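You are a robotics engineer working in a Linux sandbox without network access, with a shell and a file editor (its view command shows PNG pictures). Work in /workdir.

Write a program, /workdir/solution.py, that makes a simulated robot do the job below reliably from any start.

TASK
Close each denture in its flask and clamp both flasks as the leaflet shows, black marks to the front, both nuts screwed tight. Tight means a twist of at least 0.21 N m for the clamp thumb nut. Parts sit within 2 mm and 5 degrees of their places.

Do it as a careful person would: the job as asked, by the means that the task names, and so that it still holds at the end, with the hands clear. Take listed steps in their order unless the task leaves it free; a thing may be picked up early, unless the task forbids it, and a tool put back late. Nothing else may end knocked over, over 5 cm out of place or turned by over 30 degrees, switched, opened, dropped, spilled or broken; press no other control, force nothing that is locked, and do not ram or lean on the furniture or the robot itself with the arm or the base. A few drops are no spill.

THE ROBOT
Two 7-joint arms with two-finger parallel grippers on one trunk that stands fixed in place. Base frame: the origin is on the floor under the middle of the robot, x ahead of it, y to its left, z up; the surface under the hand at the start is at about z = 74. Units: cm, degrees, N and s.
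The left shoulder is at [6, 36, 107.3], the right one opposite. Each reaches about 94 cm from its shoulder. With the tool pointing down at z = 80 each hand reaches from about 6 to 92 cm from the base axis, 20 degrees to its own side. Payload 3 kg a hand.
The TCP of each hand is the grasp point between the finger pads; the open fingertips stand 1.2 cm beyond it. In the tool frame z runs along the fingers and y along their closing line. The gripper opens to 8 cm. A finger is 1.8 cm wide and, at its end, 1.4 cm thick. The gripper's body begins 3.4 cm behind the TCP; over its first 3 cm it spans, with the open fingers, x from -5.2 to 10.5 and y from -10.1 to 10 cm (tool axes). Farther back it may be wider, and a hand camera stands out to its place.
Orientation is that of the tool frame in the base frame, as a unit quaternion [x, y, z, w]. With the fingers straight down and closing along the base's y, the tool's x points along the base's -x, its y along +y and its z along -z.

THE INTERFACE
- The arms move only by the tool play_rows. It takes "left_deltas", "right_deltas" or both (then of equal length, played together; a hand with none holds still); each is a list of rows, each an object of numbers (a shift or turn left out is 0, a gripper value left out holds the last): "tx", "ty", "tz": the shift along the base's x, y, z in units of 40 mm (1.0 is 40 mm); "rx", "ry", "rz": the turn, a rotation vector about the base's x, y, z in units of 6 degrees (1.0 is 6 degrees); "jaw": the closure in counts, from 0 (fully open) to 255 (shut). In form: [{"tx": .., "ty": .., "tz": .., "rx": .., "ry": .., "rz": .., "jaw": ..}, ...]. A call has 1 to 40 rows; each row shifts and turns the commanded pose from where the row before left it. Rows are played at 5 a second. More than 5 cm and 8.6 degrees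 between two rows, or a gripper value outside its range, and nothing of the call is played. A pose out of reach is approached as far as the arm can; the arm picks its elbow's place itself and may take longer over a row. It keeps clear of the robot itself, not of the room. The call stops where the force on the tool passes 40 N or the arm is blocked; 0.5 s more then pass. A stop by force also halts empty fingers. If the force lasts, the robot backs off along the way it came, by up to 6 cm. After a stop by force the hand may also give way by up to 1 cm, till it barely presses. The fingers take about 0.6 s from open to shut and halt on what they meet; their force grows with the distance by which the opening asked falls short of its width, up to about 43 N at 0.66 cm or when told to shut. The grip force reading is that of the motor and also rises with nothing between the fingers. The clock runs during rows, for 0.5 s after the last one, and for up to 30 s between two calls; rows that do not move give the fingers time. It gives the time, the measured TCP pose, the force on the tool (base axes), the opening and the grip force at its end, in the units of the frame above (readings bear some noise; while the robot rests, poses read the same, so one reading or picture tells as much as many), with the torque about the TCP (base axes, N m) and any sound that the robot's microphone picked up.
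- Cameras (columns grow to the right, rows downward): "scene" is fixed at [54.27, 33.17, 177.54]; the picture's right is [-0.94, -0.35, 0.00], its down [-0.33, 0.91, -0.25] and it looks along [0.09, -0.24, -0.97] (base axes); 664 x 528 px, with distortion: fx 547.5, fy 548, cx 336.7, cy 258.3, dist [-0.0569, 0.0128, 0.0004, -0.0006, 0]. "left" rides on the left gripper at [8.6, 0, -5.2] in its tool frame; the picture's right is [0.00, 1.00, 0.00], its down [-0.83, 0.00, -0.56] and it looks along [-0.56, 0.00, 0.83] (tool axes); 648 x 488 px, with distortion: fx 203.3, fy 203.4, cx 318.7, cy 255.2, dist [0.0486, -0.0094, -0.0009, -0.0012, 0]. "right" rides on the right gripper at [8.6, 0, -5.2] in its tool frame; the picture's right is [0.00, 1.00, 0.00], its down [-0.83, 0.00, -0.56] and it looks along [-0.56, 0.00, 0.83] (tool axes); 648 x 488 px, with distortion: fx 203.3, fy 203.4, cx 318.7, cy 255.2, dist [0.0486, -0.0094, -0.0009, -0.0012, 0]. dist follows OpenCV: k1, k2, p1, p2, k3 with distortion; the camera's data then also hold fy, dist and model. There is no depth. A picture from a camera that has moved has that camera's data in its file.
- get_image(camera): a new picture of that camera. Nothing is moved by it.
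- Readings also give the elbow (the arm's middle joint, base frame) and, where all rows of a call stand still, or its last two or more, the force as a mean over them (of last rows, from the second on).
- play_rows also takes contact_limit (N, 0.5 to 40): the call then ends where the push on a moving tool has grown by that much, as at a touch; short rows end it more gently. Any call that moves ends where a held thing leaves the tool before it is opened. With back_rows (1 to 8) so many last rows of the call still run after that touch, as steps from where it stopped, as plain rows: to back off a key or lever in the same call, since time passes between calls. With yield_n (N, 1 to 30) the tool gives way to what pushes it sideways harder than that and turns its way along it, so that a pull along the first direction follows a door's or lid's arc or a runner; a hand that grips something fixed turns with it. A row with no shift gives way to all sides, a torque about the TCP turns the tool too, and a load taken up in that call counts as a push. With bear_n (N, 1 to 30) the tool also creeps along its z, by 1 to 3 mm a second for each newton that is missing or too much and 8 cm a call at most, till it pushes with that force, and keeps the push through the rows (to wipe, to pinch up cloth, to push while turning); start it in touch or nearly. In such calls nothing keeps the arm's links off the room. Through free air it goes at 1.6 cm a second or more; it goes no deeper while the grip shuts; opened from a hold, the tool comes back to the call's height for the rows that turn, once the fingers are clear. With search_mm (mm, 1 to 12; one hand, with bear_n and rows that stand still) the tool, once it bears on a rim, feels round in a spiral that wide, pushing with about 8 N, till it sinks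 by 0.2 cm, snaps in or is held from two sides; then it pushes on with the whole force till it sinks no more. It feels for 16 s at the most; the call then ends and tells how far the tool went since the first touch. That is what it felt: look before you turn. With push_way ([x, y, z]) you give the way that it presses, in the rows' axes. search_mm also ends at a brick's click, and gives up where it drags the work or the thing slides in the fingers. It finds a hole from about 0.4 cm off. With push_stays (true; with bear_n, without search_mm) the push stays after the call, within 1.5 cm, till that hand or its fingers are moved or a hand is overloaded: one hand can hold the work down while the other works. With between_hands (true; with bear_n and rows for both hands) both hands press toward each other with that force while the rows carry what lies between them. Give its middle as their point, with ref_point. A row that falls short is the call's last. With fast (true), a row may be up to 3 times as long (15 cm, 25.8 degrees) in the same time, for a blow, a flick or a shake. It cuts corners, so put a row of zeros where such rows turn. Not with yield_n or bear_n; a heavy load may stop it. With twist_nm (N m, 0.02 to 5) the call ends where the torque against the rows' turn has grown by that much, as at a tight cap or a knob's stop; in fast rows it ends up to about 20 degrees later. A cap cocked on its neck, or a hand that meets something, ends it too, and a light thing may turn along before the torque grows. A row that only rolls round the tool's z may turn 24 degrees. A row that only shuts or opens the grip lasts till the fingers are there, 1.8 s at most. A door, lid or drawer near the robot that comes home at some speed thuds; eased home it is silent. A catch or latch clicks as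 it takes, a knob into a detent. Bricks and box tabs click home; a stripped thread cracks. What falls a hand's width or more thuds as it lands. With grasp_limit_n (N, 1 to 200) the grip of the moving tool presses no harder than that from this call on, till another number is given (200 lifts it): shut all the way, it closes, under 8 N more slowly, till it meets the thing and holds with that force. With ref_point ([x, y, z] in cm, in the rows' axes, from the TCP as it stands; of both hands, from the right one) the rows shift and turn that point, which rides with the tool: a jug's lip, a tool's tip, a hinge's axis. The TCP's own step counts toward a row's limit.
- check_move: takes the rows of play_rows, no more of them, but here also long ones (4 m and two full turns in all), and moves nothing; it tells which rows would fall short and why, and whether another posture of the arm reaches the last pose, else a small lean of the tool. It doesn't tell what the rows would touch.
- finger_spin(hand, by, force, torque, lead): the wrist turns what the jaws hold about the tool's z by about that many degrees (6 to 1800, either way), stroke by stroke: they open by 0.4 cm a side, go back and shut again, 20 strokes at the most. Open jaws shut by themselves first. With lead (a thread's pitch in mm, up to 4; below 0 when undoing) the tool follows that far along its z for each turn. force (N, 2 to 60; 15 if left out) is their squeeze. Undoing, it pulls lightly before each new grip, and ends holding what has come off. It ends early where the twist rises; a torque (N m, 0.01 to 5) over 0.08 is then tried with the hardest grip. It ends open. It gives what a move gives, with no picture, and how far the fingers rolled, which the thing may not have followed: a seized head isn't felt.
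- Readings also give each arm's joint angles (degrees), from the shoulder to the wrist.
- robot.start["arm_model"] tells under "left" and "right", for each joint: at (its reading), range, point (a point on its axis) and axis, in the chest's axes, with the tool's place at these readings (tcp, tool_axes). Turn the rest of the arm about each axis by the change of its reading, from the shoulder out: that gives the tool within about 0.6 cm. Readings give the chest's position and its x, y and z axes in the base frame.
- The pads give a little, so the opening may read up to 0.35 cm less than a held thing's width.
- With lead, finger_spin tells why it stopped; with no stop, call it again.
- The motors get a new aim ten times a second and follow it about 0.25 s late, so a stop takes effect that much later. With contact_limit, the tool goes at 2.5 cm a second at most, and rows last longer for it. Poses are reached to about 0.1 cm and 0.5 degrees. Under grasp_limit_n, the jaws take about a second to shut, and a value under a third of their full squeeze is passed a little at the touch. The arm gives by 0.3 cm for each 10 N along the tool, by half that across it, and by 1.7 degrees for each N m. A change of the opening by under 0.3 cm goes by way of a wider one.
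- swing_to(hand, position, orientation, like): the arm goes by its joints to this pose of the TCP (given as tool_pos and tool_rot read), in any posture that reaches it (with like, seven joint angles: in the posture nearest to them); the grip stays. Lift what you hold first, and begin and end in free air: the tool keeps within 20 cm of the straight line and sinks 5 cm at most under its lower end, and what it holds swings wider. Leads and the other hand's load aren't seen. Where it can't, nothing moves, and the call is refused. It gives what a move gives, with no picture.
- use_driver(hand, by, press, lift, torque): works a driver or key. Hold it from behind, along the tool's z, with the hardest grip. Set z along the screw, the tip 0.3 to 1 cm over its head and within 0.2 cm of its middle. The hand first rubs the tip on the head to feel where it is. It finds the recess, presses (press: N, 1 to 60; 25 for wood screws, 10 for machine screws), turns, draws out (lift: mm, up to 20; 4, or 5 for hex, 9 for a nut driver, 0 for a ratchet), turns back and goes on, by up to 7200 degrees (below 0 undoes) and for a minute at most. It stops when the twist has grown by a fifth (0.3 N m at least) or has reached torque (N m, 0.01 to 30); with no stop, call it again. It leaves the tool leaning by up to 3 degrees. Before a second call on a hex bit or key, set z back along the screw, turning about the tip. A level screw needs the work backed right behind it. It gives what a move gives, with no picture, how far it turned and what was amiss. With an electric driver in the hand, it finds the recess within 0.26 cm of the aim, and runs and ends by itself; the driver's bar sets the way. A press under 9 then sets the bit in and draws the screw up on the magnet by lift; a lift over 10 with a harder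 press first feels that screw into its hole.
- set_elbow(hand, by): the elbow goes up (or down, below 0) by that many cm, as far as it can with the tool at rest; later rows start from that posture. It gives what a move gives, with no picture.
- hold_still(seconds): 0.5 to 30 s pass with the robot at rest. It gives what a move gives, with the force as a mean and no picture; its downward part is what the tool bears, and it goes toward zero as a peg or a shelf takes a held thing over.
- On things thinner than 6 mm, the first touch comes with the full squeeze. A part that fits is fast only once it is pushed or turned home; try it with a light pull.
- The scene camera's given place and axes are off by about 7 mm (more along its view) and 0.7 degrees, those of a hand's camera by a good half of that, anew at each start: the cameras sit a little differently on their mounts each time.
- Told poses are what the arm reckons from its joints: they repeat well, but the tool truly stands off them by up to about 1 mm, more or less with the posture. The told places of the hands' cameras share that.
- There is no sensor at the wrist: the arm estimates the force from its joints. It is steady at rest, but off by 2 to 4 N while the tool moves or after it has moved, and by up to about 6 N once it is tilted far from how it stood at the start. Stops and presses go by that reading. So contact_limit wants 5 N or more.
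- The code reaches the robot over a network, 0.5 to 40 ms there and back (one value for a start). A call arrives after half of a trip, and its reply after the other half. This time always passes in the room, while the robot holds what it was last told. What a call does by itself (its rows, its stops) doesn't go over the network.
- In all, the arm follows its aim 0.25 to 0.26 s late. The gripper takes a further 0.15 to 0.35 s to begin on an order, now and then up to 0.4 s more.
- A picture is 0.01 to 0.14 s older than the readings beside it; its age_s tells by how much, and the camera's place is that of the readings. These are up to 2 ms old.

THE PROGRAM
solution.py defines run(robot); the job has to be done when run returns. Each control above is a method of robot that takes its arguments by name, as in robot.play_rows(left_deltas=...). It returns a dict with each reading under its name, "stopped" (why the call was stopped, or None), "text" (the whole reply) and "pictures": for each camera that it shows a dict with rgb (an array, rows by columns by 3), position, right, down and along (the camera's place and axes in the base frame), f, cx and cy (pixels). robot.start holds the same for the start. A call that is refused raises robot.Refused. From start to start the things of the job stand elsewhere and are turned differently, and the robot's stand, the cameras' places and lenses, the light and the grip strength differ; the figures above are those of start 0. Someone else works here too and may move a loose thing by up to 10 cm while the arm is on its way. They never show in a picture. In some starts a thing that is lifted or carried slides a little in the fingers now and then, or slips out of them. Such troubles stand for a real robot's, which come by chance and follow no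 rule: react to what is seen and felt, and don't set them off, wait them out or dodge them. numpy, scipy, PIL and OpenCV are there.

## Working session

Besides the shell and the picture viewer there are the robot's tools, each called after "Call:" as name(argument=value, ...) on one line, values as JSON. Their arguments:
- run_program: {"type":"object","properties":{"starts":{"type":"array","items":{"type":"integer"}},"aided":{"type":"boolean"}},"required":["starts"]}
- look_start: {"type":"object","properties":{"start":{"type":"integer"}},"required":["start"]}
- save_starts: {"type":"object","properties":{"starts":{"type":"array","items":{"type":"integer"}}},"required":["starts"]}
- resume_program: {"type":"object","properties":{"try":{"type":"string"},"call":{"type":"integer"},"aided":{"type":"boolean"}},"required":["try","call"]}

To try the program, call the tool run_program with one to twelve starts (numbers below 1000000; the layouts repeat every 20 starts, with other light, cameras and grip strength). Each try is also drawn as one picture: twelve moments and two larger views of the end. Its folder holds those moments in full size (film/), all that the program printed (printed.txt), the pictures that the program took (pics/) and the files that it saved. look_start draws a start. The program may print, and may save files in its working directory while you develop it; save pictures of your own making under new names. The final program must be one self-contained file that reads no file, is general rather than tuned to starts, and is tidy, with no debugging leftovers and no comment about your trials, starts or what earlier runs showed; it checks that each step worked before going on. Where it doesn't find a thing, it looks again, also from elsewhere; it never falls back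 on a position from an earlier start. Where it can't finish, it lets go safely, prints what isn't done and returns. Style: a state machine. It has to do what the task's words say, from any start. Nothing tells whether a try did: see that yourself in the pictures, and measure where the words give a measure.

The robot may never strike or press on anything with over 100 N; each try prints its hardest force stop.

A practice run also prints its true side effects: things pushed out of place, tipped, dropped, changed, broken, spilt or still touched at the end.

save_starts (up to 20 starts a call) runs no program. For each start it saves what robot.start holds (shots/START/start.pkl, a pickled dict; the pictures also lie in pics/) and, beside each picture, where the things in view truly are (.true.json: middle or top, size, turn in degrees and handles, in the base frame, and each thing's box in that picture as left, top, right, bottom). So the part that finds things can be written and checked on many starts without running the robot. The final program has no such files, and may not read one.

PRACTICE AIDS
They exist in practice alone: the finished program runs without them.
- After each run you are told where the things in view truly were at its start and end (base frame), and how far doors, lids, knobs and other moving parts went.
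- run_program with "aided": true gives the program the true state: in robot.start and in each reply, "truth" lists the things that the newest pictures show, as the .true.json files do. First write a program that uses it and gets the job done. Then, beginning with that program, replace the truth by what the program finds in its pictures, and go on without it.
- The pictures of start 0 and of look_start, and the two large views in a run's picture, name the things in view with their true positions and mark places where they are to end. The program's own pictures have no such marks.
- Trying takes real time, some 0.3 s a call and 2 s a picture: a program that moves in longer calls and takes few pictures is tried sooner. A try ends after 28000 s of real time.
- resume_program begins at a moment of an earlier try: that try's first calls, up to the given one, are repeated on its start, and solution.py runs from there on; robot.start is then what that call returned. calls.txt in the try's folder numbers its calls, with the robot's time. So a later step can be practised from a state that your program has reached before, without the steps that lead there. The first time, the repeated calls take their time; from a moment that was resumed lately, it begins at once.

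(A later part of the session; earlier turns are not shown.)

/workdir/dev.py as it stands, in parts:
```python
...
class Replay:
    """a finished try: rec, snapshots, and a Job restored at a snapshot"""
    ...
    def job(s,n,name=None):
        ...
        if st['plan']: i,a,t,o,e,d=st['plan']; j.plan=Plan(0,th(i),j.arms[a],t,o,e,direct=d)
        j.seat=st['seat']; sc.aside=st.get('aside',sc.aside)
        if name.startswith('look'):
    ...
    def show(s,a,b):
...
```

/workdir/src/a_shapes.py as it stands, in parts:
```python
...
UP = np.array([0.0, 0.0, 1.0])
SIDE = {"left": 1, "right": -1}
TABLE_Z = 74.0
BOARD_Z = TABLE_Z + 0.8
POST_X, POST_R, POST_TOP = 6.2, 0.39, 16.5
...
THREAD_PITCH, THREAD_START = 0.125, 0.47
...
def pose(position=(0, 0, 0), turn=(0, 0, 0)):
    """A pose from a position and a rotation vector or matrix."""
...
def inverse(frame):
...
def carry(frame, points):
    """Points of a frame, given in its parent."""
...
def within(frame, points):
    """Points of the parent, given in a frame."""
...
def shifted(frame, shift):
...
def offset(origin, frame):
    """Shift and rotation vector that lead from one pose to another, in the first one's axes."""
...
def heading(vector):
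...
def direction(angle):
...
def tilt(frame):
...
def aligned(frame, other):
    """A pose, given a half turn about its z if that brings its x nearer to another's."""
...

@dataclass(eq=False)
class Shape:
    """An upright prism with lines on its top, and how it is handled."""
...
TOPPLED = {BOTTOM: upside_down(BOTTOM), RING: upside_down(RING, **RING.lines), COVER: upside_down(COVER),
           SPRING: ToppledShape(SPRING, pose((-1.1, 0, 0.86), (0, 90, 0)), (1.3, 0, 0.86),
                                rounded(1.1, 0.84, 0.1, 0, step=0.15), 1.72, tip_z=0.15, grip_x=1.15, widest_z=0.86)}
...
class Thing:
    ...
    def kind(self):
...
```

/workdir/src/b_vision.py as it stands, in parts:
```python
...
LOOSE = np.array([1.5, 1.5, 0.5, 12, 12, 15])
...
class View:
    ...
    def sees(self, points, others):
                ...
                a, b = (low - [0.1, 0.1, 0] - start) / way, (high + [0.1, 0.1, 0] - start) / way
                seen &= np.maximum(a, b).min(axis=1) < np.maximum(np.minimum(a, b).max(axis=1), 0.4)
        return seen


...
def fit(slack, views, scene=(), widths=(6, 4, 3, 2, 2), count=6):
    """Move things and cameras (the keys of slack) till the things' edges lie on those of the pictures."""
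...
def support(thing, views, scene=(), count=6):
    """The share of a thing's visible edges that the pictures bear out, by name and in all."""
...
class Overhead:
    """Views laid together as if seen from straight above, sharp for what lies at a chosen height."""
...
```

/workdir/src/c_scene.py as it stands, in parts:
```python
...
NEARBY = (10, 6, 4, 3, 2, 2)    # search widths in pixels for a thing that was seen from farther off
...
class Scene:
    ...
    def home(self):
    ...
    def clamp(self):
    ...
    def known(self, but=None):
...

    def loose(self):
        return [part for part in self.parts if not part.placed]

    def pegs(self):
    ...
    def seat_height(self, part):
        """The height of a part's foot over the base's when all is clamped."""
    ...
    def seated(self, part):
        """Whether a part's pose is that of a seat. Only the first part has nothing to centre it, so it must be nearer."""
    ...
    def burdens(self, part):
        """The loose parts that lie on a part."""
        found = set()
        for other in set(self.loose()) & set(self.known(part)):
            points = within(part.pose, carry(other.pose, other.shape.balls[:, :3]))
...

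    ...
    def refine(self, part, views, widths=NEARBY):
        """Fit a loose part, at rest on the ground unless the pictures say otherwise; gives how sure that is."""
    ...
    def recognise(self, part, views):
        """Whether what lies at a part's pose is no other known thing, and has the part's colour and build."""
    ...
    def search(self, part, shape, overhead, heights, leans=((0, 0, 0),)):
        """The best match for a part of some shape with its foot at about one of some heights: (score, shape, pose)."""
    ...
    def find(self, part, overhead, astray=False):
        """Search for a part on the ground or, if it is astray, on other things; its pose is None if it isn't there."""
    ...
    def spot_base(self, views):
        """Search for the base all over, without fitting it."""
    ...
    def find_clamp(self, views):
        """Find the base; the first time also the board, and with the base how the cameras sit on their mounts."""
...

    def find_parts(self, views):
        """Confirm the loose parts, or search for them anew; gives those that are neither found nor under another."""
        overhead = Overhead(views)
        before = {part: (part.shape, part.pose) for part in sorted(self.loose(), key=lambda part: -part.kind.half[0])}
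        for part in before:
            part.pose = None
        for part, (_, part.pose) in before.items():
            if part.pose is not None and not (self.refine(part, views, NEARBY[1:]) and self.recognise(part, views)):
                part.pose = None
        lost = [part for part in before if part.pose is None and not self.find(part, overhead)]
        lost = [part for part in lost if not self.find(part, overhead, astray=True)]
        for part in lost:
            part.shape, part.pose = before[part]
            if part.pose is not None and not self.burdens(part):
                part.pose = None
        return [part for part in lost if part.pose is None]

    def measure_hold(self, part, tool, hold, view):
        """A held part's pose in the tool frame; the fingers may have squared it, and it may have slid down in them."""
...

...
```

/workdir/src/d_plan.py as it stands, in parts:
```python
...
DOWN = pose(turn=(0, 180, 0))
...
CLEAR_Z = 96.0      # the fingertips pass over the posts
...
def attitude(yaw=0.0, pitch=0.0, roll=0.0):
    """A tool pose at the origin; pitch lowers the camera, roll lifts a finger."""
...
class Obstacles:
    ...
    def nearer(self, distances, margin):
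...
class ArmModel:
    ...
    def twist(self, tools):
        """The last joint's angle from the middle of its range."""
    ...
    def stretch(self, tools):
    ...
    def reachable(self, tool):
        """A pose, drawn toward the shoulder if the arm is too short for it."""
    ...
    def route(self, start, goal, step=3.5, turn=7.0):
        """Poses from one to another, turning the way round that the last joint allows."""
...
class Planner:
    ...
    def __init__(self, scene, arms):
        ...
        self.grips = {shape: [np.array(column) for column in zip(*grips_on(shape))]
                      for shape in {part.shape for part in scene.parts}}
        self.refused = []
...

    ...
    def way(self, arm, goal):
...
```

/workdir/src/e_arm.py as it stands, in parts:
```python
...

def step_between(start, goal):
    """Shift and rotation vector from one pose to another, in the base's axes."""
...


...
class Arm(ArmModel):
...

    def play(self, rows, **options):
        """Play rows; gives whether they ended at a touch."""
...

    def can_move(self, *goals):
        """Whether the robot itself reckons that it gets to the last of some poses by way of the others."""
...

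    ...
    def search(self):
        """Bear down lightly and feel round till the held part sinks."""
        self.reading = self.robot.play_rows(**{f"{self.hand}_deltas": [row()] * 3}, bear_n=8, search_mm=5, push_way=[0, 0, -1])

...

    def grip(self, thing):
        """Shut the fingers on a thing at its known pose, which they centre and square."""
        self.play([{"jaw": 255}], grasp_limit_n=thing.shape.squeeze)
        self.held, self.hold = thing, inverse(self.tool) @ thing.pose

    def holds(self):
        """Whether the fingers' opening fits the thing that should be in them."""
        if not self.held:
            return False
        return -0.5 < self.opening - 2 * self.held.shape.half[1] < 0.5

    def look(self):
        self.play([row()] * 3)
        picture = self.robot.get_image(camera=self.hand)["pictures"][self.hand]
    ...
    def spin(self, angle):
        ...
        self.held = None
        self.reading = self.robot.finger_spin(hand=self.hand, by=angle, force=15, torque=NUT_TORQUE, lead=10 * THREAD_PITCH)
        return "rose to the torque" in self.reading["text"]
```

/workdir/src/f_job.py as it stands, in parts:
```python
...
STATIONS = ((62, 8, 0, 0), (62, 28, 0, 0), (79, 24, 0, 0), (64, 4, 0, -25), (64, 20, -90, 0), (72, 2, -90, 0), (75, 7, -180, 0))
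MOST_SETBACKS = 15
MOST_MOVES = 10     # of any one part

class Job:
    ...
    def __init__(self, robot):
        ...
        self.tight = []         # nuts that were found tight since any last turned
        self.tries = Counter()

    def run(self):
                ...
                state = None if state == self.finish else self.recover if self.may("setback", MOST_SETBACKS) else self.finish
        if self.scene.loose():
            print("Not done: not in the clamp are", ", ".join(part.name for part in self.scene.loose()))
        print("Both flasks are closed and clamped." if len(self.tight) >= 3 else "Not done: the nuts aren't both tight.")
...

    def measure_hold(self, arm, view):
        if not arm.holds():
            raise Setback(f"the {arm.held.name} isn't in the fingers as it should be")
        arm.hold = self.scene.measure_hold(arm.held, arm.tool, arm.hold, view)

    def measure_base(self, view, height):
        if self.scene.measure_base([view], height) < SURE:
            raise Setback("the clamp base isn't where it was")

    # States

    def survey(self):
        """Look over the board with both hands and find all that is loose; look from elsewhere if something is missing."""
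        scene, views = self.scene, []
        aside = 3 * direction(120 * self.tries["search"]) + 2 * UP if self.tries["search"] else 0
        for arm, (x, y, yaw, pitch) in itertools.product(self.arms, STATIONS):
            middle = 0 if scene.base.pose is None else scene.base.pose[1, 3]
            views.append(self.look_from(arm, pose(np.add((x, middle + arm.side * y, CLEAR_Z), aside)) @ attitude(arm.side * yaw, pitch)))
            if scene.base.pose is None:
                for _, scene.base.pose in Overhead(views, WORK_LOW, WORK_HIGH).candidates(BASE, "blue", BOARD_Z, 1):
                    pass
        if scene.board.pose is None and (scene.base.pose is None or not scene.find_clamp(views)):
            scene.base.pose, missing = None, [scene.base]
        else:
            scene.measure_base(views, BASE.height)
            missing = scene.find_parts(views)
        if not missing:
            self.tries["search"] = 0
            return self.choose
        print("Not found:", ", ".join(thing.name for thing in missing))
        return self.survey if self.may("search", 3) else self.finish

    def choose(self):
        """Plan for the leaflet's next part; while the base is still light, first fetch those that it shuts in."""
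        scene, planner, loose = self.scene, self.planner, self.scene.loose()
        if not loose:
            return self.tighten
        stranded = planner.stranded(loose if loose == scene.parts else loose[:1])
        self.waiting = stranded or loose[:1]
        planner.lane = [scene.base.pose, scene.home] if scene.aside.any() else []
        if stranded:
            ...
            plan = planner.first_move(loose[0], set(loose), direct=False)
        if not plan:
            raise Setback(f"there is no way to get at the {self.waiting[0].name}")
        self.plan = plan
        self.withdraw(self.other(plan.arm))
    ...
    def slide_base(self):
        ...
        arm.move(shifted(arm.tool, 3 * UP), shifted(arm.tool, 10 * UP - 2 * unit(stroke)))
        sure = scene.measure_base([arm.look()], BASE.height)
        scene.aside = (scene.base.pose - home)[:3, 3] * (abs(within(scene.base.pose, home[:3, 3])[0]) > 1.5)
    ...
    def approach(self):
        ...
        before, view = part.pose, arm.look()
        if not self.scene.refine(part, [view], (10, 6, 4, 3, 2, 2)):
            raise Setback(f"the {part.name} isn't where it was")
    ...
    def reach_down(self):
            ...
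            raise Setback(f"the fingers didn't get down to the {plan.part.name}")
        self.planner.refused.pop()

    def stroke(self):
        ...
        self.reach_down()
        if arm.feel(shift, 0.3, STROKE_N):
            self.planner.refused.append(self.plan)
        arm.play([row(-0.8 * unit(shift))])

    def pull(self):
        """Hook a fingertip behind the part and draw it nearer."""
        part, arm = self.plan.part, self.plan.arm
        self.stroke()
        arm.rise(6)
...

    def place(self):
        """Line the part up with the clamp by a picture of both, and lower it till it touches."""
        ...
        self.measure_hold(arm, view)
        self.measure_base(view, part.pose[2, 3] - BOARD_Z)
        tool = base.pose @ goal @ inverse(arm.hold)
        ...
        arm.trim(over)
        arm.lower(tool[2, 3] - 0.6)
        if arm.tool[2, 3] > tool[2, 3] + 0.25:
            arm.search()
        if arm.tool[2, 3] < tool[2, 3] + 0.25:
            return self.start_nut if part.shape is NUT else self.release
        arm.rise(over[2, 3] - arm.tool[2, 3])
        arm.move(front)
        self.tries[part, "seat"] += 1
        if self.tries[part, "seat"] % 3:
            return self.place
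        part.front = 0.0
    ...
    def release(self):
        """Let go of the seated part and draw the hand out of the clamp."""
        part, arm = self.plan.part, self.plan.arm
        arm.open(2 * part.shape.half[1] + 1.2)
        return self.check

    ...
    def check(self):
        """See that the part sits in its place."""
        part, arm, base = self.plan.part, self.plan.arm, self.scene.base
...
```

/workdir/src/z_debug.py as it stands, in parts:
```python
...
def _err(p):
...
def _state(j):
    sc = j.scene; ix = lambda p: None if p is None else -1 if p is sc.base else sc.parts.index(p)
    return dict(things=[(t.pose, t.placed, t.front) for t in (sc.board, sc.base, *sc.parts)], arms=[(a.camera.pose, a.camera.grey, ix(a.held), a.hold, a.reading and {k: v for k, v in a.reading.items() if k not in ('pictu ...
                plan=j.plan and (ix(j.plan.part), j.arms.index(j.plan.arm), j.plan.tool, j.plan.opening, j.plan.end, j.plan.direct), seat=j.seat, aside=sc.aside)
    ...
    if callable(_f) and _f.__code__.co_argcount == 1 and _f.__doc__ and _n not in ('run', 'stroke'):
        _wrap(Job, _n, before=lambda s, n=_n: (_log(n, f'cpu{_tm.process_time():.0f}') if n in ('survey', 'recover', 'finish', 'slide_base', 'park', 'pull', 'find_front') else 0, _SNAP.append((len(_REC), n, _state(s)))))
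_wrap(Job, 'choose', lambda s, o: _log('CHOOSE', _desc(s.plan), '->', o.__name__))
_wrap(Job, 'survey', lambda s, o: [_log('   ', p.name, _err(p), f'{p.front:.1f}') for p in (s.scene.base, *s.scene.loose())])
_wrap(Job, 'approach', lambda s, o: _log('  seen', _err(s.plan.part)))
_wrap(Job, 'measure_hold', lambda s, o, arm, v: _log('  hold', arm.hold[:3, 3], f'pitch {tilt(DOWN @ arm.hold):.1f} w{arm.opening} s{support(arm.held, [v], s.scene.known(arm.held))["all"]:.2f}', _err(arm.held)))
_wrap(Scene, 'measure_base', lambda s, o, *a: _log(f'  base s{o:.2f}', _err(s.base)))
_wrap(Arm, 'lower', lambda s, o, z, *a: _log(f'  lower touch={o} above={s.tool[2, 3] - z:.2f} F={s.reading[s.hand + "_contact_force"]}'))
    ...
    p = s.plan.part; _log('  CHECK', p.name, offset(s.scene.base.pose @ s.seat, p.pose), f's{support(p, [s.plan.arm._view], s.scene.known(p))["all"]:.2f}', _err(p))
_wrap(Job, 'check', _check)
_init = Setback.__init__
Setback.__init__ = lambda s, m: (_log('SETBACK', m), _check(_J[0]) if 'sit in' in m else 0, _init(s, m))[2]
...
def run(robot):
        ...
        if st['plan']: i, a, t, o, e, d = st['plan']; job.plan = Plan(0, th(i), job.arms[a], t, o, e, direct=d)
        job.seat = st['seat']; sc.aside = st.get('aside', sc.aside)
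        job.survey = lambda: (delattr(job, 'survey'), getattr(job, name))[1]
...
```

```bash
cd /workdir && cat > tmp/a.py <<'E'
from tmp.ed import ed
ed('a','@dataclass(eq=False)\nclass Shape:','@dataclass(eq=False, repr=False)\nclass Shape:')
ed('b','.max(axis=1), 0.4)','.max(axis=1), 0.25)')
ed('c','''    def loose(self):
        return [part for part in self.parts if not part.placed]
''','''    def todo(self):
        return [part for part in self.parts if not part.placed]

    def loose(self):
        return [part for part in self.todo() if part.pose is not None]
''','set(self.loose()) & set(self.known(part))','set(self.loose()) - {part}',
('    def find_parts(','    def measure_hold('),'''    def find_parts(self, views):
        """Confirm the loose parts and the one placed last, or search for them anew; gives those that are missing."""
        self.clamp()[-1].placed = False
        overhead = Overhead(views)
        before = {part: (part.shape, part.pose) for part in sorted(self.todo(), key=lambda part: -part.kind.half[0])}
        for part in before:
            part.pose = None
        for part, (_, part.pose) in before.items():
            if part.pose is not None and not (self.refine(part, views, NEARBY[1:]) and self.recognise(part, views)):
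                part.pose = None
        lost = [part for part in before if part.pose is None and not self.find(part, overhead)]
        for part in sorted(lost, key=lambda part: before[part][1] is not None):
            part.shape, part.pose = before[part]
            if part.pose is None or not self.burdens(part):
                self.find(part, overhead, astray=True)
        return [part for part in lost if part.pose is None]

''')
ed('d','for shape in {part.shape for part in scene.parts}}','for shape in {part.shape for part in scene.parts}.union(TOPPLED.values())}')
ed('e',
('    def play(self','    def can_move('),'''    def call(self, rows, **options):
        self.reading = self.robot.play_rows(**{f"{self.hand}_deltas": rows}, **options)
        return self.reading["stopped"]

    def play(self, rows, **options):
        """Play rows and see that the load stays in the fingers; gives whether they ended at a touch."""
        for first in range(0, len(rows), 40):
            stopped = self.call(rows[first:first + 40], **options)
            if self.held and not self.holds():
                raise Setback(f"the {self.held.name} isn't in the fingers as it should be")
            if stopped and "as was asked" not in stopped:
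                raise Setback(f"the {self.hand} arm {stopped}")
            if stopped:
                return True
        return False

''',
'''self.reading = self.robot.play_rows(**{f"{self.hand}_deltas": [row()] * 3}, bear_n=8, search_mm=5, push_way=[0, 0, -1])''',
'self.call(PAUSE, bear_n=8, search_mm=5, push_way=[0, 0, -1])',
'self.play([row()] * 3)','self.play(PAUSE)',
'def step_between(','PAUSE = [row()] * 3\n\n\ndef step_between(',
('    def grip(','    def look('),'''    def grip(self, thing):
        """Shut the fingers on a thing at its known pose."""
        self.held, self.hold = thing, inverse(self.tool) @ thing.pose
        self.play([{"jaw": 255}], grasp_limit_n=thing.shape.squeeze)

    def holds(self):
        """Whether the fingers' opening fits the thing that should be in them."""
        return bool(self.held) and abs(self.opening - 2 * self.held.shape.half[1]) < 0.5

    def release(self):
        self.open(self.opening + 1.2)

''')
ed('f',
'MOST_SETBACKS = 15\n','MEETING = (54, 0, 100)    # where the hands pass a part between them\nMOST_SETBACKS = 20\n',
'''        self.tries = Counter()
''','''        self.unsure = False     # whether things may have moved unseen
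        self.tries = Counter()
''',
'''        if self.scene.loose():
            print("Not done: not in the clamp are", ", ".join(part.name for part in self.scene.loose()))''',
'''        if self.scene.todo():
            print("Not done: not in the clamp are", ", ".join(part.name for part in self.scene.todo()))''',
('    def measure_hold(','        self.waiting = stranded'),'''    def measure_hold(self, arm, view):
        arm.hold = self.scene.measure_hold(arm.held, arm.tool, arm.hold, view)

    def measure_base(self, views, height):
        if not self.scene.measure_base(views, height):
            raise Setback("the clamp base isn't where it was")

    def let_go(self, arm):
        """Open a hand that had a load; if it is the one that bears it, first lower that till it rests on something."""
        part, arm.held = arm.held, None
        if arm is self.plan.arm:
            part.pose = None
            if arm.opening > 0.5:
                arm.lower(TABLE_Z, 0.3, 2 * TOUCH_N)
        arm.release()

    # States

    def survey(self):
        """Look over the board with both hands and find all that is loose; look from elsewhere if something is missing."""
        scene, views, again = self.scene, [], self.tries["search"]
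        aside = bool(again) * (3 * direction(120 * again) + 2 * UP)
        for arm, (x, y, yaw, pitch) in itertools.product(self.arms, STATIONS):
            middle = 0 if scene.base.pose is None else scene.base.pose[1, 3]
            station = pose(aside + (x, middle + arm.side * y, CLEAR_Z)) @ attitude(arm.side * yaw, pitch)
            self.travel(arm, arm.reachable(station))
            arm.open(8)
            views.append(arm.look())
            if scene.base.pose is None:
                scene.spot_base(views)
        missing = scene.find_parts(views) if scene.find_clamp(views) else [scene.base]
        if missing:
            print("Not found:", ", ".join(thing.name for thing in missing))
            needed = scene.base in missing or scene.todo()[0] in missing
            if self.may("search", 3 if needed else 1):
                return self.survey
            if needed:
                return self.finish
        self.tries["search"], self.unsure = 0, False
        return self.choose

    def choose(self):
        """Plan for the leaflet's next part; while the base is still light, first fetch those that it shuts in."""
        scene, planner, todo, loose = self.scene, self.planner, self.scene.todo(), self.scene.loose()
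        if self.unsure or todo[:1] != loose[:1]:
            return self.survey
        if not todo:
            return self.tighten
        if scene.seated(todo[0]):
            todo[0].placed = True
            return self.choose
        stranded = planner.stranded(loose if todo == scene.parts else loose[:1])
''',
'''        if not plan:
''','''        if not plan:
            planner.refused.clear()
''',
('        sure = scene.measure_base([arm.look()]','        return self.choose'),'''        there = scene.measure_base([arm.look()])
        scene.aside = (scene.base.pose - home)[:3, 3] * (abs(within(scene.base.pose, home[:3, 3])[0]) > 1.5)
        if not there:
            raise Setback("the clamp base isn't where it was pushed to")
''',
'refine(part, [view], (10, 6, 4, 3, 2, 2))','refine(part, [view])',
'''        self.planner.refused.pop()
''','''        if plan.direct:
            self.planner.refused.pop()
''',
'''        if arm.feel(shift, 0.3, STROKE_N):
            self.planner.refused.append(self.plan)
''','''        arm.feel(shift, 0.3, STROKE_N)
''',
('    def pull(self)','    def place('),'''    def find_again(self, arm, part):
        if not self.scene.find(part, Overhead([arm.look()], part.middle[:2] - 16, part.middle[:2] + 16)):
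            raise Setback(f"the {part.name} isn't to be seen where it was left")

    def pull(self):
        """Hook a fingertip behind the part and draw it nearer."""
        self.stroke()
        self.plan.arm.rise(6)
        self.find_again(self.plan.arm, self.plan.part)
        return self.choose

    def grasp(self):
        """Grip the part, lift it a little and see how it sits in the fingers."""
        part, arm = self.plan.part, self.plan.arm
        self.reach_down()
        arm.grip(part)
        arm.rise(2)
        self.measure_hold(arm, arm.look())
        return self.hand_over if part.toppled else self.place if self.plan.direct else self.park

    def hand_over(self):
        """Right a toppled part: hold it out to the other hand, which takes it from its proper top."""
        part, shape, giver, taker = self.plan.part, self.plan.part.shape, self.plan.arm, self.other(self.plan.arm)
        giving, taking = (attitude(-90 * arm.side, tilt(shape.righting) / 2) for arm in (giver, taker))
        giver.hold = aligned(giver.hold, DOWN)
        self.measure_hold(giver, self.look_from(giver, pose(MEETING) @ giving @ DOWN @ inverse(giver.hold)))
        free_end = -np.sign(inverse(giver.hold)[0, 3])
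        taking = shifted(taking, carry(part.pose, np.multiply(shape.handle, (free_end, 1, 1))))
        taker.open(2 * shape.half[1] + 2)
        taker.move(taking @ pose((0, 0, -14)))
        taker.trim(taking @ pose((0, 0, -3)))
        if taker.feel(3 * taking[:3, 2], 0.3, 2 * TOUCH_N):
            raise Setback("the hands met")
        taker.grip(part)
        self.plan.arm, taker.hold, part.shape = taker, taker.hold @ shape.righting, shape.upright
        giver.release()
        giver.move(giver.tool @ pose((0, 0, -10)))
        self.measure_hold(taker, self.look_from(taker, pose(MEETING) @ attitude(-90 * taker.side)))
        return self.park

    def park(self):
        """Set the held part down where it is in nobody's way and can be grasped for its seat."""
        part, arm = self.plan.part, self.plan.arm
        where = self.planner.parking(arm, [other for other in self.waiting if other is not part])
        if where is None:
            self.let_go(arm)
            return self.survey
        tool = where @ inverse(arm.hold)
        self.travel(arm, shifted(tool, 1.5 * UP))
        arm.lower(tool[2, 3] - 1)
        arm.release()
        part.pose = where
        arm.rise(4)
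        if not self.scene.refine(part, [arm.look()]) or tilt(part.pose) > 5:
            self.find_again(arm, part)
        return self.choose

''',
'self.measure_base(view, part.pose[2, 3] - BOARD_Z)','self.measure_base([view], part.pose[2, 3] - BOARD_Z)',
('''        arm.lower(tool[2, 3] - 0.6)''','''            return self.start_nut'''),'''        arm.lower(tool[2, 3] - 0.6)
        for _ in range(2):
            before = arm.tool[2, 3]
            if before > tool[2, 3] + 0.4 * part.shape.sinks:
                arm.search()
            if not tool[2, 3] + part.shape.sinks < arm.tool[2, 3] < before - 0.2:
                break
            arm.lower(tool[2, 3] - 0.6)
        if arm.tool[2, 3] < tool[2, 3] + 0.6 * part.shape.sinks:
''',
('        part, arm = self.plan.part, self.plan.arm\n        arm.open(2 * part.shape.half[1] + 1.2)','        return self.check'),'''        self.plan.arm.release()
''',
'"""Let go of the seated part and draw the hand out of the clamp."""','"""Let go of the seated part."""',
('        """See that the part sits in its place."""',None),'''        """Draw the hand out of the clamp and see that the part sits in its place."""
        scene, part, arm = self.scene, self.plan.part, self.plan.arm
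        part.pose, part.placed = scene.base.pose @ self.seat, True
        arm.rise(part.shape.height + 1.2)
        views = [arm.look()]
        if part.shape.symmetry:
            arm.move(shifted(arm.tool, -6 * scene.base.pose[:3, 1]))
            views.append(arm.look())
        self.measure_base(views, self.seat[2, 3])
        fit({part: LOOSE}, views, scene.known(part), NEARBY[1:])
        if support(part, views, scene.known(part))["all"] < 0.4 or not scene.seated(part):
            raise Setback(f"the {part.name} doesn't seem to sit in its place")
        return self.choose

    def tighten(self):
        """Screw the nuts down in turn, so that the bar stays level, till both are on their springs and turn no more."""
        scene, nut = self.scene, self.scene.parts[-1 - self.tries["spin"] % 2]
        if not self.may("spin", 30):
            return self.finish
        arm = min(self.arms, key=lambda arm: arm.stretch(pose(nut.middle) @ DOWN))
        grip = pose(1.5 * UP) @ attitude(heading(nut.middle - arm.shoulder) - 45 * arm.side + 60)
        self.travel(arm, shifted(grip, nut.pose[:3, 3] + 3 * UP))
        arm.open(4.6)
        view = arm.look()
        self.measure_base([view], POST_TOP)
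        scene.measure_nut(nut, view)
        arm.trim(shifted(grip, nut.pose[:3, 3] + 2 * UP))
        arm.lower(nut.pose[2, 3] + 1.5, 0.3)
        before = arm.tool[2, 3]
        tight = arm.spin(600)
        nut.pose = shifted(nut.pose, (arm.tool[2, 3] - before) * UP)
        if tight and nut.pose[2, 3] > BOARD_Z + scene.seat_height(nut) + 0.35:
            arm.spin(-180)    # it has jammed on the thread
            tight = False
        self.tight = self.tight + [nut] if tight else []
        arm.rise(3)
        return self.finish if len(self.tight) >= 3 else self.tighten

    def recover(self):
        """Set down whatever is still held, then look at everything anew."""
        self.unsure = True
        for arm in self.arms:
            arm.call(PAUSE)
            if arm.held and not (arm is self.plan.arm and arm.holds()):
                self.let_go(arm)
        return self.park if any(arm.held for arm in self.arms) else self.survey

    def finish(self):
        """Let go of everything and take the hands away."""
        for arm in sorted(self.arms, key=lambda arm: bool(self.plan) and arm is self.plan.arm):
            if arm.held:
                self.let_go(arm)
            self.withdraw(arm)


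def run(robot):
    Job(robot).run()
''')
ed('e','lead=10 * THREAD_PITCH)','lead=10 * THREAD_PITCH * np.sign(angle).item())')
open('src/c_scene.py','a').write('''
    def measure_nut(self, nut, view):
        """Centre a nut on its post and fit its height."""
        x, _, z = within(self.base.pose, nut.pose[:3, 3])
        nut.pose = self.base.pose @ pose((np.sign(x) * POST_X, 0, z))
        fit({nut: THREADED}, [view], self.known(nut))
''')
ed('b','MOUNT = ','THREADED = np.array([0.03, 0.03, 0.3, 0.1, 0.1, 1])\nMOUNT = ')
ed('z',"_log(f'  base s{o:.2f}', _err(s.base))","_log(f'  base s{support(s.base, a[0], s.known(s.base))[\"all\"]:.2f}', _err(s.base))",
"_wrap(Job, 'check', _check)","_wrap(Job, 'check', _check)\n_wrap(Scene, 'measure_nut', lambda s, o, n, v: _log('     nut', _err(n)))",
"'pull', 'find_front')","'pull', 'find_front', 'hand_over')",
"[_log('   ', p.name, _err(p), f'{p.front:.1f}') for p in (s.scene.base, *s.scene.loose())]","[_log('MISSING' if p.pose is None else 'TOPPLED' if p.toppled else '   ', p.name, _err(p), f'{p.front:.1f}') for p in (s.scene.base, *s.scene.todo())]",
"things=[(t.pose, t.placed, t.front) for t in (sc.board, sc.base, *sc.parts)],","things=[(t.pose, t.placed, t.front) for t in (sc.board, sc.base, *sc.parts)], toppled=[i for i, p in enumerate(sc.parts) if p.toppled],",
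"        job.seat = st['seat']","        for i in st.get('toppled', ()): sc.parts[i].shape = TOPPLED[sc.parts[i].shape]\n        job.seat = st['seat']")
s=open('dev.py').read().replace("        j.seat=st['seat']","        for i in st.get('toppled',()): sc.parts[i].shape=TOPPLED[sc.parts[i].shape]\n        j.seat=st['seat']"); open('dev.py','w').write(s)
s=open('ev').read().replace('SETBACK|','SETBACK|MISSING|TOPPLED|'); open('ev','w').write(s)
E
./py tmp/a.py; cat > tmp/chk.py <<'E'
from tmp.held import *
from collections import defaultdict
D=defaultdict(list)
for j in cases(sys.argv[1:],('check',)):
    p=j.plan.part; sc=j.scene; sc.measure_base([j.view],j.seat[2,3]); fit({p:LOOSE},[j.view],sc.known(p),NEARBY[1:])
    e=np.r_[offset(sc.base.pose@j.seat,p.pose),support(p,[j.view],sc.known(p))['all']]; D[p.name.split()[-1]].append(e)
    if not sc.seated(p): print(j.tag,p.name,e)
for k,v in D.items(): print(k.ljust(8),np.median(v,0),np.abs(v).max(0)[:6],np.min(v,0)[6].round(2))
E
./py tmp/chk.py '030_*'
```

```text
bottom   [ 0.05 -0.01  0.07  0.34  0.08 -0.02  0.92] [0.09 0.16 0.12 0.67 0.18 0.45] 0.84
denture  [ 0.03 -0.08  0.04  0.36  0.73  1.17  0.89] [0.42 0.23 0.15 1.48 1.78 2.94] 0.74
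ring     [ 0.01 -0.06  0.08  0.14  0.19 -0.    0.8 ] [0.19 0.16 0.12 0.4  0.35 0.28] 0.7
cover    [ 0.04 -0.05  0.06  0.35  0.08 -0.03  0.76] [0.1  0.1  0.12 0.61 0.27 0.45] 0.66
bar      [ 0.01  0.04  0.19  0.02 -0.08 -0.67  0.88] [0.04 0.04 0.2  0.15 0.23 0.84] 0.86
spring   [ 0.01 -0.01  0.12  1.91 -0.55  0.    0.83] [0.1  0.11 0.25 3.03 3.37 0.41] 0.73
nut      [-0.02  0.03 -0.12  0.14  0.14  0.06  0.95] [0.2  0.07 0.18 0.55 0.71 0.22] 0.93
```

```bash
cd /workdir && cat > tmp/a.py <<'E'
from tmp.ed import ed
ed('c','errors = carry(part.pose, points) - carry(seat, points)','errors = carry(part.pose, points) - carry(seat, points) - self.aside')
E
./py tmp/a.py
EXTRA="MOST_SETBACKS=4" ./resume 030_start13 388 recover
```

```text
/workdir/runs/030_start13 388 recover
```

Call:
resume_program(try="030_start13", call=388, aided=true)

```text
start 13: the program ran to its end; ended at 1386 s after 552 calls; force stops 0; side effects: none; picture: runs/031_start13/film.png
truly, at the start (base frame, cm): brass flask bottom middle [55.6, 26.3, 76.0], turned -15.0 degrees; pink denture middle [73.5, 36.0, 75.6], turned -90.0 degrees; brass flask ring middle [81.9, 37.5, 76.2], turned 83.0 degrees; brass flask cover middle [73.5, 25.0, 75.6], turned -90.0 degrees; silver flask bottom middle [62.8, 12.1, 76.1], turned 82.0 degrees; red denture middle [73.5, -19.0, 75.6], turned -90.0 degrees; silver flask ring middle [57.5, -22.4, 76.2], turned 63.0 degrees; silver flask cover middle [73.5, -8.0, 75.6], turned -90.0 degrees; blue press bar middle [54.5, 6.8, 75.0], turned -94.0 degrees; yellow clamp spring middle [84.0, 0.1, 75.9], turned 100.0 degrees; yellow clamp spring middle [94.3, 33.5, 75.1], turned -7.0 degrees; clamp thumb nut middle [80.7, -4.7, 75.6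], turned 66.0 degrees; clamp thumb nut middle [82.0, -13.5, 75.6], turned -90.0 degrees; teal t-shirt middle [68.6, -45.0, 78.5], its own corners (two of the hem, then the upper outer ends) [[73.0, -31.4, 74.6], [70.5, -45.0, 74.5], [60.9, -36.4, 74.7], [76.5, -38.0, 74.5]], the middle of its top edge [67.7, -58.9, 75.3], 13% lying open; flask clamp base middle [74.0, 8.5, 83.0], turned -90.0 degrees; grey parts board middle [71.0, 8.5, 75.0], turned -90.0 degrees
truly, at the end (base frame, cm): brass flask bottom middle [74.0, 9.3, 77.8], turned -89.0 degrees; brass flask ring middle [74.0, 9.3, 79.9], turned -89.0 degrees; brass flask cover middle [74.0, 9.4, 81.5], turned -89.0 degrees; silver flask bottom middle [74.1, 9.3, 83.0], turned -88.0 degrees; silver flask ring middle [74.1, 9.3, 85.1], turned -88.0 degrees; silver flask cover middle [74.1, 9.2, 86.7], turned -88.0 degrees; blue press bar middle [74.1, 9.2, 87.4], turned -89.0 degrees; yellow clamp spring middle [73.9, 15.4, 89.0], turned 55.0 degrees; yellow clamp spring middle [90.9, 34.0, 75.1], turned -8.0 degrees; clamp thumb nut middle [80.7, -4.7, 75.6], turned 66.0 degrees; clamp thumb nut middle [82.0, -13.5, 75.6], turned -90.0 degrees; teal t-shirt middle [68.6, -45.0, 78.5], its own corners (two of the hem, then the upper outer ends) [[73.0, -31.4, 74.6], [70.5, -45.0, 74.5], [60.9, -36.4, 74.7], [76.5, -38.0, 74.5]], the middle of its top edge [67.7, -58.9, 75.3], 13% lying open; folded teal t-shirt middle [75.1, 60.3, 76.9], turned -89.0 degrees; folded teal t-shirt middle [75.7, 60.7, 74.9], turned -91.0 degrees; grey laundry basket middle [81.5, -45.0, 76.5], turned -90.0 degrees
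Setback: the silver flask bottom isn't in the fingers as it should be
Setback: the left arm didn't get there
Setback: the left arm didn't get there
Setback: the left arm didn't get there
Setback: the left arm didn't get there
Not done: not in the clamp are yellow spring, black nut, black nut
Not done: the nuts aren't both tight.
```

```bash
cd /workdir && ./lg 031_start13 150 | grep -v "hold.*s0.[7-9]" | cut -c1-150
```

```text
 0 recover cpu1
 3 survey cpu1
 49 TOPPLED silver bottom ERR [ 0.07 -0.05 0.23] yaw 180.0 tilt 12.5/168
 49 CHOOSE silver bottom [63.5 9.7 76.3] c0 left yrp[90. 0. 0.] [10. 0.8 1. ] o7.4 [] direct f0.0 -> choose
 50 CHOOSE clamp base [74. 8.5 75.6] c25 right PULL[-0. 10.4] yrp[ 90. 0. -11.] [ 9.6 -2.7 2. ] o4.0 [] f9.5 -> slide_base
 50 slide_base cpu28
 60 MOVED brass bottom [[73.9, 8.5, 77.8]] -> [73.9, 11.4, 77.8]
 60 MOVED pink denture [[73.9, 8.4, 78.8]] -> [74.0, 11.3, 78.8]
 60 MOVED brass ring [[73.9, 8.4, 79.9]] -> [73.9, 11.3, 79.9]
 60 MOVED brass cover [[73.9, 8.4, 81.5]] -> [73.9, 11.3, 81.5]
 61 CHOOSE clamp base [74. 11.4 75.6] c22 right PULL[0.1 7.5] yrp[ 90. -0. -11.] [ 9.6 -2.7 2. ] o4.0 [] f9.5 -> slide_base
 61 slide_base cpu42
 70 MOVED brass bottom [[73.9, 8.5, 77.8], [73.9, 11.4, 77.8]] -> [73.9, 12.2, 77.8]
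 70 MOVED pink denture [[73.9, 8.4, 78.8], [74.0, 11.3, 78.8]] -> [74.0, 12.1, 78.8]
 70 MOVED brass ring [[73.9, 8.4, 79.9], [73.9, 11.3, 79.9]] -> [73.9, 12.1, 79.9]
 70 MOVED brass cover [[73.9, 8.4, 81.5], [73.9, 11.3, 81.5]] -> [73.9, 12.1, 81.5]
 71 CHOOSE clamp base [74. 12.3 75.6] c21 right PULL[0.1 6.7] yrp[ 89. 0. -11.] [ 9.6 -2.7 2. ] o4.0 [] f9.5 -> slide_base
 71 slide_base cpu57
 82 CHOOSE clamp base [74. 12.6 75.6] c21 right PULL[0.1 6.3] yrp[ 89. 0. -11.] [ 9.6 -2.7 2. ] o4.0 [] f9.5 -> slide_base
 82 slide_base cpu71
 93 MOVED brass bottom [[73.9, 11.4, 77.8], [73.9, 12.2, 77.8]] -> [74.0, 14.4, 77.8]
 93 MOVED pink denture [[74.0, 11.3, 78.8], [74.0, 12.1, 78.8]] -> [74.0, 14.3, 78.8]
 93 MOVED brass ring [[73.9, 11.3, 79.9], [73.9, 12.1, 79.9]] -> [73.9, 14.3, 79.9]
 93 MOVED brass cover [[73.9, 11.3, 81.5], [73.9, 12.1, 81.5]] -> [73.9, 14.3, 81.5]
 95 CHOOSE silver bottom [63.5 9.7 76.3] c9 left yrp[-92. -12. 22.] [-2.8 0. 2. ] o7.4 [] f0.0 
 106 hand_over cpu74
 120 hold [-2.36 0.02 1.9 ] pitch 1.0 w5.77 s0.50 ERR [ 0.05 -0.05 -0.04] yaw 179.9 tilt 1.0/1
 120 park cpu74
 123 lower touch=True above=1.01 
 129 CHOOSE clamp base [74.1 14.4 75.6] c21 left PULL[-0.1 -7.3] yrp[-91. 0. -11.] [-9.6 -2.7 2. ] o4.0 [] f9.5 -> slide_base
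 129 slide_base cpu75
 140 MOVED brass bottom [[73.9, 12.2, 77.8], [74.0, 14.4, 77.8]] -> [73.9, 12.9, 77.8]
 140 MOVED pink denture [[74.0, 12.1, 78.8], [74.0, 14.3, 78.8]] -> [74.0, 13.0, 78.8]
 140 MOVED brass ring [[73.9, 12.1, 79.9], [73.9, 14.3, 79.9]] -> [73.9, 13.0, 79.9]
 140 MOVED brass cover [[73.9, 12.1, 81.5], [73.9, 14.3, 81.5]] -> [73.9, 13.0, 81.5]
 141 CHOOSE clamp base [74. 12.9 75.6] c20 left PULL[-0. -5.8] yrp[-90. 0. -11.] [-9.6 -2.7 2. ] o4.0 [] f9.5 -> slide_base
 141 slide_base cpu75
 153 CHOOSE clamp base [74. 12.1 75.6] c19 left PULL[-0. -5.] yrp[-90. 0. -11.] [-9.6 -2.7 2. ] o4.0 [] f9.5 -> slide_base
 153 slide_base cpu75
 164 CHOOSE clamp base [74. 11.2 75.6] c18 left PULL[ 0. -4.1] yrp[-89. 0. -11.] [-9.6 -2.7 2. ] o4.0 [] f9.5 -> slide_base
 164 slide_base cpu75
 178 CHOOSE clamp base [74. 10.9 75.6] c18 left PULL[ 0. -3.8] yrp[-89. 0. -11.] [-9.6 -2.7 2. ] o4.0 [] f9.5 -> slide_base
 178 slide_base cpu75
 187 MOVED brass bottom [[74.0, 14.4, 77.8], [73.9, 12.9, 77.8]] -> [74.0, 10.2, 77.8]
 187 MOVED pink denture [[74.0, 14.3, 78.8], [74.0, 13.0, 78.8]] -> [74.0, 10.3, 78.8]
 187 MOVED brass ring [[73.9, 14.3, 79.9], [73.9, 13.0, 79.9]] -> [74.0, 10.2, 79.9]
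 187 MOVED brass cover [[73.9, 14.3, 81.5], [73.9, 13.0, 81.5]] -> [74.0, 10.2, 81.5]
 188 CHOOSE clamp base [74.1 10. 75.6] c17 left PULL[ 0.1 -2.9] yrp[-89. 0. -11.] [-9.6 -2.7 2. ] o4.0 [] f9.5 -> slide_base
 188 slide_base cpu76
 197 MOVED brass bottom [[73.9, 12.9, 77.8], [74.0, 10.2, 77.8]] -> [74.0, 9.3, 77.8]
 197 MOVED pink denture [[74.0, 13.0, 78.8], [74.0, 10.3, 78.8]] -> [74.0, 9.3, 78.8]
 197 MOVED brass ring [[73.9, 13.0, 79.9], [74.0, 10.2, 79.9]] -> [74.0, 9.3, 79.9]
 197 MOVED brass cover [[73.9, 13.0, 81.5], [74.0, 10.2, 81.5]] -> [74.0, 9.3, 81.5]
 198 CHOOSE silver bottom [58.3 -8.5 75.8] c10 left yrp[-90. 0. -0.] [-0.4 0. 1.7] o7.4 [] direct f0.0 
 198 find_front cpu76
 203 CHOOSE silver bottom [58.3 -8.5 75.8] c20 left yrp[-90. 0. -0.] [0.4 0. 1.7] o7.4 [] f0.9 
 212 SETBACK the silver bottom isn't in the fingers as it should be
 212 recover cpu76
 215 survey cpu76
 260 CHOOSE silver bottom [58.4 -8.7 75.8] c20 left yrp[-90. -0. -1.] [0.3 0.1 1.6] o7.4 [] f7.0 -> choose
 262 CHOOSE silver bottom [58.4 -8.7 75.8] c20 left yrp[-90. -0. -0.] [0.4 0. 1.7] o7.4 [] f7.0 
 274 park cpu82
 277 lower touch=True above=1.76 
 283 CHOOSE silver bottom [58.2 -8.4 75.8] c13 right yrp[-60. -0. 0.] [0.4 0. 1.7] o7.4 [] direct f7.0 
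 303 hold [-0.44 -0.02 1.75] pitch 0.4 w5.77 s0.67 ERR [ 0.03 0.13 -0.18] yaw -0.4 tilt 6.9/7
 307 lower touch=True above=0.75 
 314 CHECK silver bottom [-0.14 -0.09 -0.05 -0.02 -0.17 0.06] s0.91 ERR [ 0.02 0.05 -0.08] yaw -0.5 tilt 0.2/0
 315 CHOOSE red denture [ 73.6 -19. 75.6] c13 right yrp[90. 0. -0.] [0.1 0. 1.7] o5.5 [] direct f0.0 
 334 lower touch=True above=0.71 
 341 CHECK red denture [-0.03 0.11 0.03 0.92 -5.43 -4.7 ] s0.77 ERR [ 0.19 0.22 -0.21] yaw -3.3 tilt 5.5/6
 342 CHOOSE silver ring [ 57.6 -22.3 75.9] c20 right yrp[63. 0. -0.] [-0.4 0. 1.8] o7.4 [] f2.7 
 359 park cpu84
 362 lower touch=True above=1.01 
 368 CHOOSE silver ring [ 61.5 -19.8 75.9] c9 left yrp[60. -0. 0.] [-0.4 0. 1.8] o7.4 [] direct f2.7 
 398 lower touch=True above=0.90 
 399 play_rows ['the left tool went since the first touch: [0.05, 0.16, -0.1]']
 399 SEARCH None
 406 CHECK silver ring [-0.23 0.01 0.02 -0.13 0.29 -0.64] s0.78 ERR [ 0.01 -0.04 -0.01] yaw 0.0 tilt 0.3/0
 408 CHOOSE silver cover [73.5 -8. 75.3] c11 right yrp[90. -0. 0.] [1.6 0. 1.3] o7.4 [] direct f8.1 
 432 lower touch=True above=0.55 
 439 CHECK silver cover [-0.01 0.05 0.01 -0.27 -0.25 -0.34] s0.75 ERR [ 0.07 0.02 -0.02] yaw 0.2 tilt 0.4/0
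 440 CHOOSE blue press bar [54.5 6.8 75. ] c28 right yrp[86. -6. -1.] [-0.4 0. 1.6] o6.4 [] f0.0 
 456 park cpu86
 459 lower touch=True above=1.04 
 465 CHOOSE blue press bar [58.2 6. 75.3] c3 left yrp[-90. 0. -0.] [0.4 0. 1.3] o6.4 [] direct f0.0 
 489 lower touch=True above=3.84 
 490 play_rows ['the left tool went since the first touch: [0.07, -0.05, -0.08]']
 490 SEARCH None
 497 CHECK blue press bar [-0.05 -0.01 0.07 -0.07 -0.12 -0.67] s0.90 ERR [-0.01 -0.09 0.04] yaw 179.8 tilt 0.1/0
 498 CHOOSE yellow spring [66.2 0.8 75.9] c4 left yrp[-5. 0. -0.] [-0. 0. 1.9] o3.3 [] direct f0.0 
 517 lower touch=True above=0.66 
 521 CHECK yellow spring [ 0. -0.03 0.04 2.78 -1.27 0.01] s0.94 ERR [-0.03 -0.04 0.01] yaw -0.0 tilt 3.1/0
 522 CHOOSE yellow spring [94.3 33.4 75.1] c37 left yrp[-178. -0. 45.] [-0.4 0.2 2. ] o3.3 [] f0.0 
 539 park cpu87
 540 SETBACK the left arm didn't get there
 540 recover cpu88
 542 park cpu88
 543 SETBACK the left arm didn't get there
 543 recover cpu88
 545 park cpu88
 546 SETBACK the left arm didn't get there
 546 recover cpu89
 548 park cpu89
 549 SETBACK the left arm didn't get there
 549 finish cpu89
 550 lower touch=False above=4.69 
 552 end cpu89
```

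```bash
cd /workdir && grep -E "  check|out of reach|short" runs/031_start13/log.txt | cut -c1-330; cat > tmp/a.py <<'E'
from dev import *
R=Replay('031_start13'); R.show(209,213); R.show(536,543)
for i in (539,542):
    o=R.rec[i][2]; print(o['left_joint angles'],o['text'][-300:].split('\n')[-1])
print([(i+1,t['centre'],t['tilt']) for i,(n,k,o) in enumerate(R.rec) if n=='get_image' and 335<i<450 for t in o['truth'] if t['name']=='red denture'][::3])
j=R.job(539,'park'); arm=j.plan.arm; w=j.planner.parking(arm,[]); tool=shifted(w@inverse(arm.hold),1.5*UP); e=j.planner.way(arm,tool)
for t in arm.route(*e)[::3]: print(t[:3,3],round(heading(-t[:3,0])),round(arm.twist(t)),round(arm.stretch(t),1))
E
./py tmp/a.py
```

```text
209 l 1 917.9 [58.3, -8.37, 78.7] [-89.8   0.3  -0.5] [-0.3, 0.9, 2.3] [0.01, -0.01, 0.0] 7.37 
210 l 8 920.0 [58.29, -8.39, 76.34] [-89.8   0.3  -0.5] [-0.7, 1.7, 2.1] [-0.15, 0.0, -0.01] 7.37 
211 l 1 921.8 [58.28, -8.38, 76.33] [-89.8   0.3  -0.5] [-1.5, 2.7, 2.8] [-0.23, -0.07, 0.02] 5.77 
212 l 2 922.8 [58.3, -8.43, 78.3] [-89.8   0.3  -0.5] [0.9, 0.7, 1.6] [0.05, 0.14, 0.01] 5.03 
213 l 3 923.9 [58.31, -8.44, 78.31] [-89.8   0.3  -0.5] [1.6, 0.4, 1.1] [0.06, 0.23, 0.01] 0.0 STOP
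536 l 1 1361.2 [93.85, 33.33, 75.93] [-177.8   -0.3   44.8] [0.4, 1.1, 0.3] [0.07, 0.12, -0.14] 1.72 
537 l 2 1362.1 [93.91, 33.38, 77.95] [-177.8   -0.3   44.7] [1.4, 0.8, 0.4] [0.15, 0.23, -0.05] 1.72 
538 l 3 1363.2 [93.91, 33.39, 77.95] [-177.8   -0.3   44.8] [1.6, 1.0, 1.0] [0.11, 0.29, -0.08] 1.72 
539 get_image
540 l 5 1364.9 [91.71, 34.0, 80.99] [-177.8   -0.3   44.8] [-0.5, -0.4, 0.3] [0.25, 0.06, 0.12] 1.72 
541 l 3 1366.0 [91.75, 33.86, 81.03] [-177.9   -0.4   44.8] [-0.1, -1.0, 1.1] [0.28, 0.18, 0.13] 1.72 
542 r 3 1367.1 [48.0, -40.0, 103.99] [-0.1  0.1 -0.3] [-1.4, -1.9, -1.4] [0.27, 0.03, 0.03] 5.97 
543 l 4 1368.5 [90.86, 33.92, 81.06] [-177.9   -0.9   44.6] [0.8, 0.4, 1.6] [0.18, 0.26, 0.01] 1.72 
[-163.7, -71.3, 162.3, 63.5, 48.1, 3.9, -207.7] chest axes: [[1.0, -0.0002, 0.0], [0.0002, 1.0, -0.0002], [0.0, 0.0002, 1.0]]
[-163.5, -69.3, 163.4, 66.8, 48.6, 2.4, -209.4] chest axes: [[1.0, 0.0, 0.0], [0.0, 1.0, 0.0], [0.0, 0.0, 1.0]]
[(338, [74.0, 9.2, 84.3], 6), (359, [74.0, 9.2, 84.3], 6), (382, [74.0, 9.2, 84.3], 6), (403, [74.1, 9.4, 84.0], 0), (421, [74.1, 9.4, 84.0], 0), (439, [74.1, 9.4, 84.0], 0)]
[93.91 33.39 81.  ] -178 -127 70.0
[85.97 35.38 81.  ] -180 -133 62.4
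```

```bash
cd /workdir && cat > tmp/a.py <<'E'
from dev import *
R=Replay('031_start13'); last=None
print(R.start['arm_model']['left']['range'],R.start['arm_model']['right']['range'])
for i,(n,k,o) in enumerate(R.rec):
    if n=='check_move':
        if i<265 and i>255 or i<51: print(i+1,len(list(k.values())[0]),o['text'][:250])
    if n!='play_rows' or 'left_deltas' not in k: continue
    q=np.array(o['left_joint angles'])
    if last is None or abs(q[0]-last)>25: print(i+1,np.round(o['left_tool_pos']),q.round()); last=q[0]
for d in sorted(glob.glob('runs/030*')):
    R=Replay(d[5:]); 
    print(d,[(Q.min(0)[[0,2,4]].round().tolist(),Q.max(0)[[0,2,4]].round().tolist()) for h in SIDE for Q in [np.array([o[h+'_joint angles'] for n,k,o in R.rec if n=='play_rows'])]])
E
./py tmp/a.py
```

```text
[[-164.0, 164.0], [-99.0, 99.0], [-164.0, 164.0], [6.0, 174.0], [-164.0, 164.0], [-33.0, 179.0], [-209.0, 119.0]] [[-164.0, 164.0], [-99.0, 99.0], [-164.0, 164.0], [6.0, 174.0], [-164.0, 164.0], [-33.0, 179.0], [-209.0, 119.0]]
1 [71.  9. 87.] [  1.  42.  25.  93. -25.  45. -53.]
27 [ 48.  40. 104.] [-30. -21.  24. 144.  10.  57. -13.]
50 6 every row is in reach
96 [63.  7. 92.] [  4.  46.  38.  80. -37.  88. -47.]
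107 [ 54.   2. 103.] [-57.  64.  87. 136.   3.  14. -81.]
117 [ 48.  40. 104.] [-137.   28.  134.  144.  -24.   59.   13.]
199 [58. -8. 95.] [-91. -56. 113.  89.  53.  72.  13.]
223 [79. 33. 96.] [-138.  -59.  116.   74.   52.   77.  -21.]
229 [64. 29. 96.] [-112.  -30.  114.  117.   34.   55. -106.]
238 [ 48.  40. 104.] [-76. -48.  63. 142.  45.  71. -40.]
262 6 every row is in reach
369 [ 61. -20.  81.] [-108.  -83.  114.   49.   68.   77.   87.]
407 [ 48.  40. 104.] [-82. -57.  66. 140.  51.  78. -45.]
482 [74.  9. 93.] [-118.  -61.  116.   77.   55.   75.  -92.]
523 [94. 33. 95.] [-149.  -68.  133.   63.   69.   24. -208.]
552 [ 48.  40. 104.] [-79. -51.  64. 141.  47.  74. -42.]
runs/030_start0 [([-50.0, -1.0, -57.0], [26.0, 57.0, 47.0]), ([-26.0, -9.0, -32.0], [29.0, 36.0, 5.0])]
runs/030_start1 [([-27.0, -7.0, -139.0], [34.0, 38.0, 9.0]), ([-41.0, -6.0, -57.0], [25.0, 58.0, 27.0])]
runs/030_start13 [([-146.0, -12.0, -40.0], [28.0, 139.0, 58.0]), ([-140.0, -6.0, -75.0], [25.0, 141.0, 75.0])]
runs/030_start14 [([-129.0, -9.0, -88.0], [25.0, 146.0, 48.0]), ([-41.0, -6.0, -49.0], [25.0, 49.0, 15.0])]
runs/030_start3 [([-25.0, -14.0, -33.0], [33.0, 34.0, 15.0]), ([-43.0, -4.0, -49.0], [20.0, 44.0, 31.0])]
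runs/030_start4 [([-26.0, 4.0, -24.0], [14.0, 33.0, 9.0]), ([-3.0, -12.0, -23.0], [27.0, 27.0, 6.0])]
runs/030_start7 [([-47.0, 0.0, -63.0], [33.0, 49.0, 19.0]), ([-9.0, -49.0, -27.0], [49.0, 34.0, 30.0])]
runs/030_start8 [([-22.0, 2.0, -65.0], [20.0, 32.0, 7.0]), ([-11.0, -7.0, -24.0], [18.0, 32.0, 4.0])]
```

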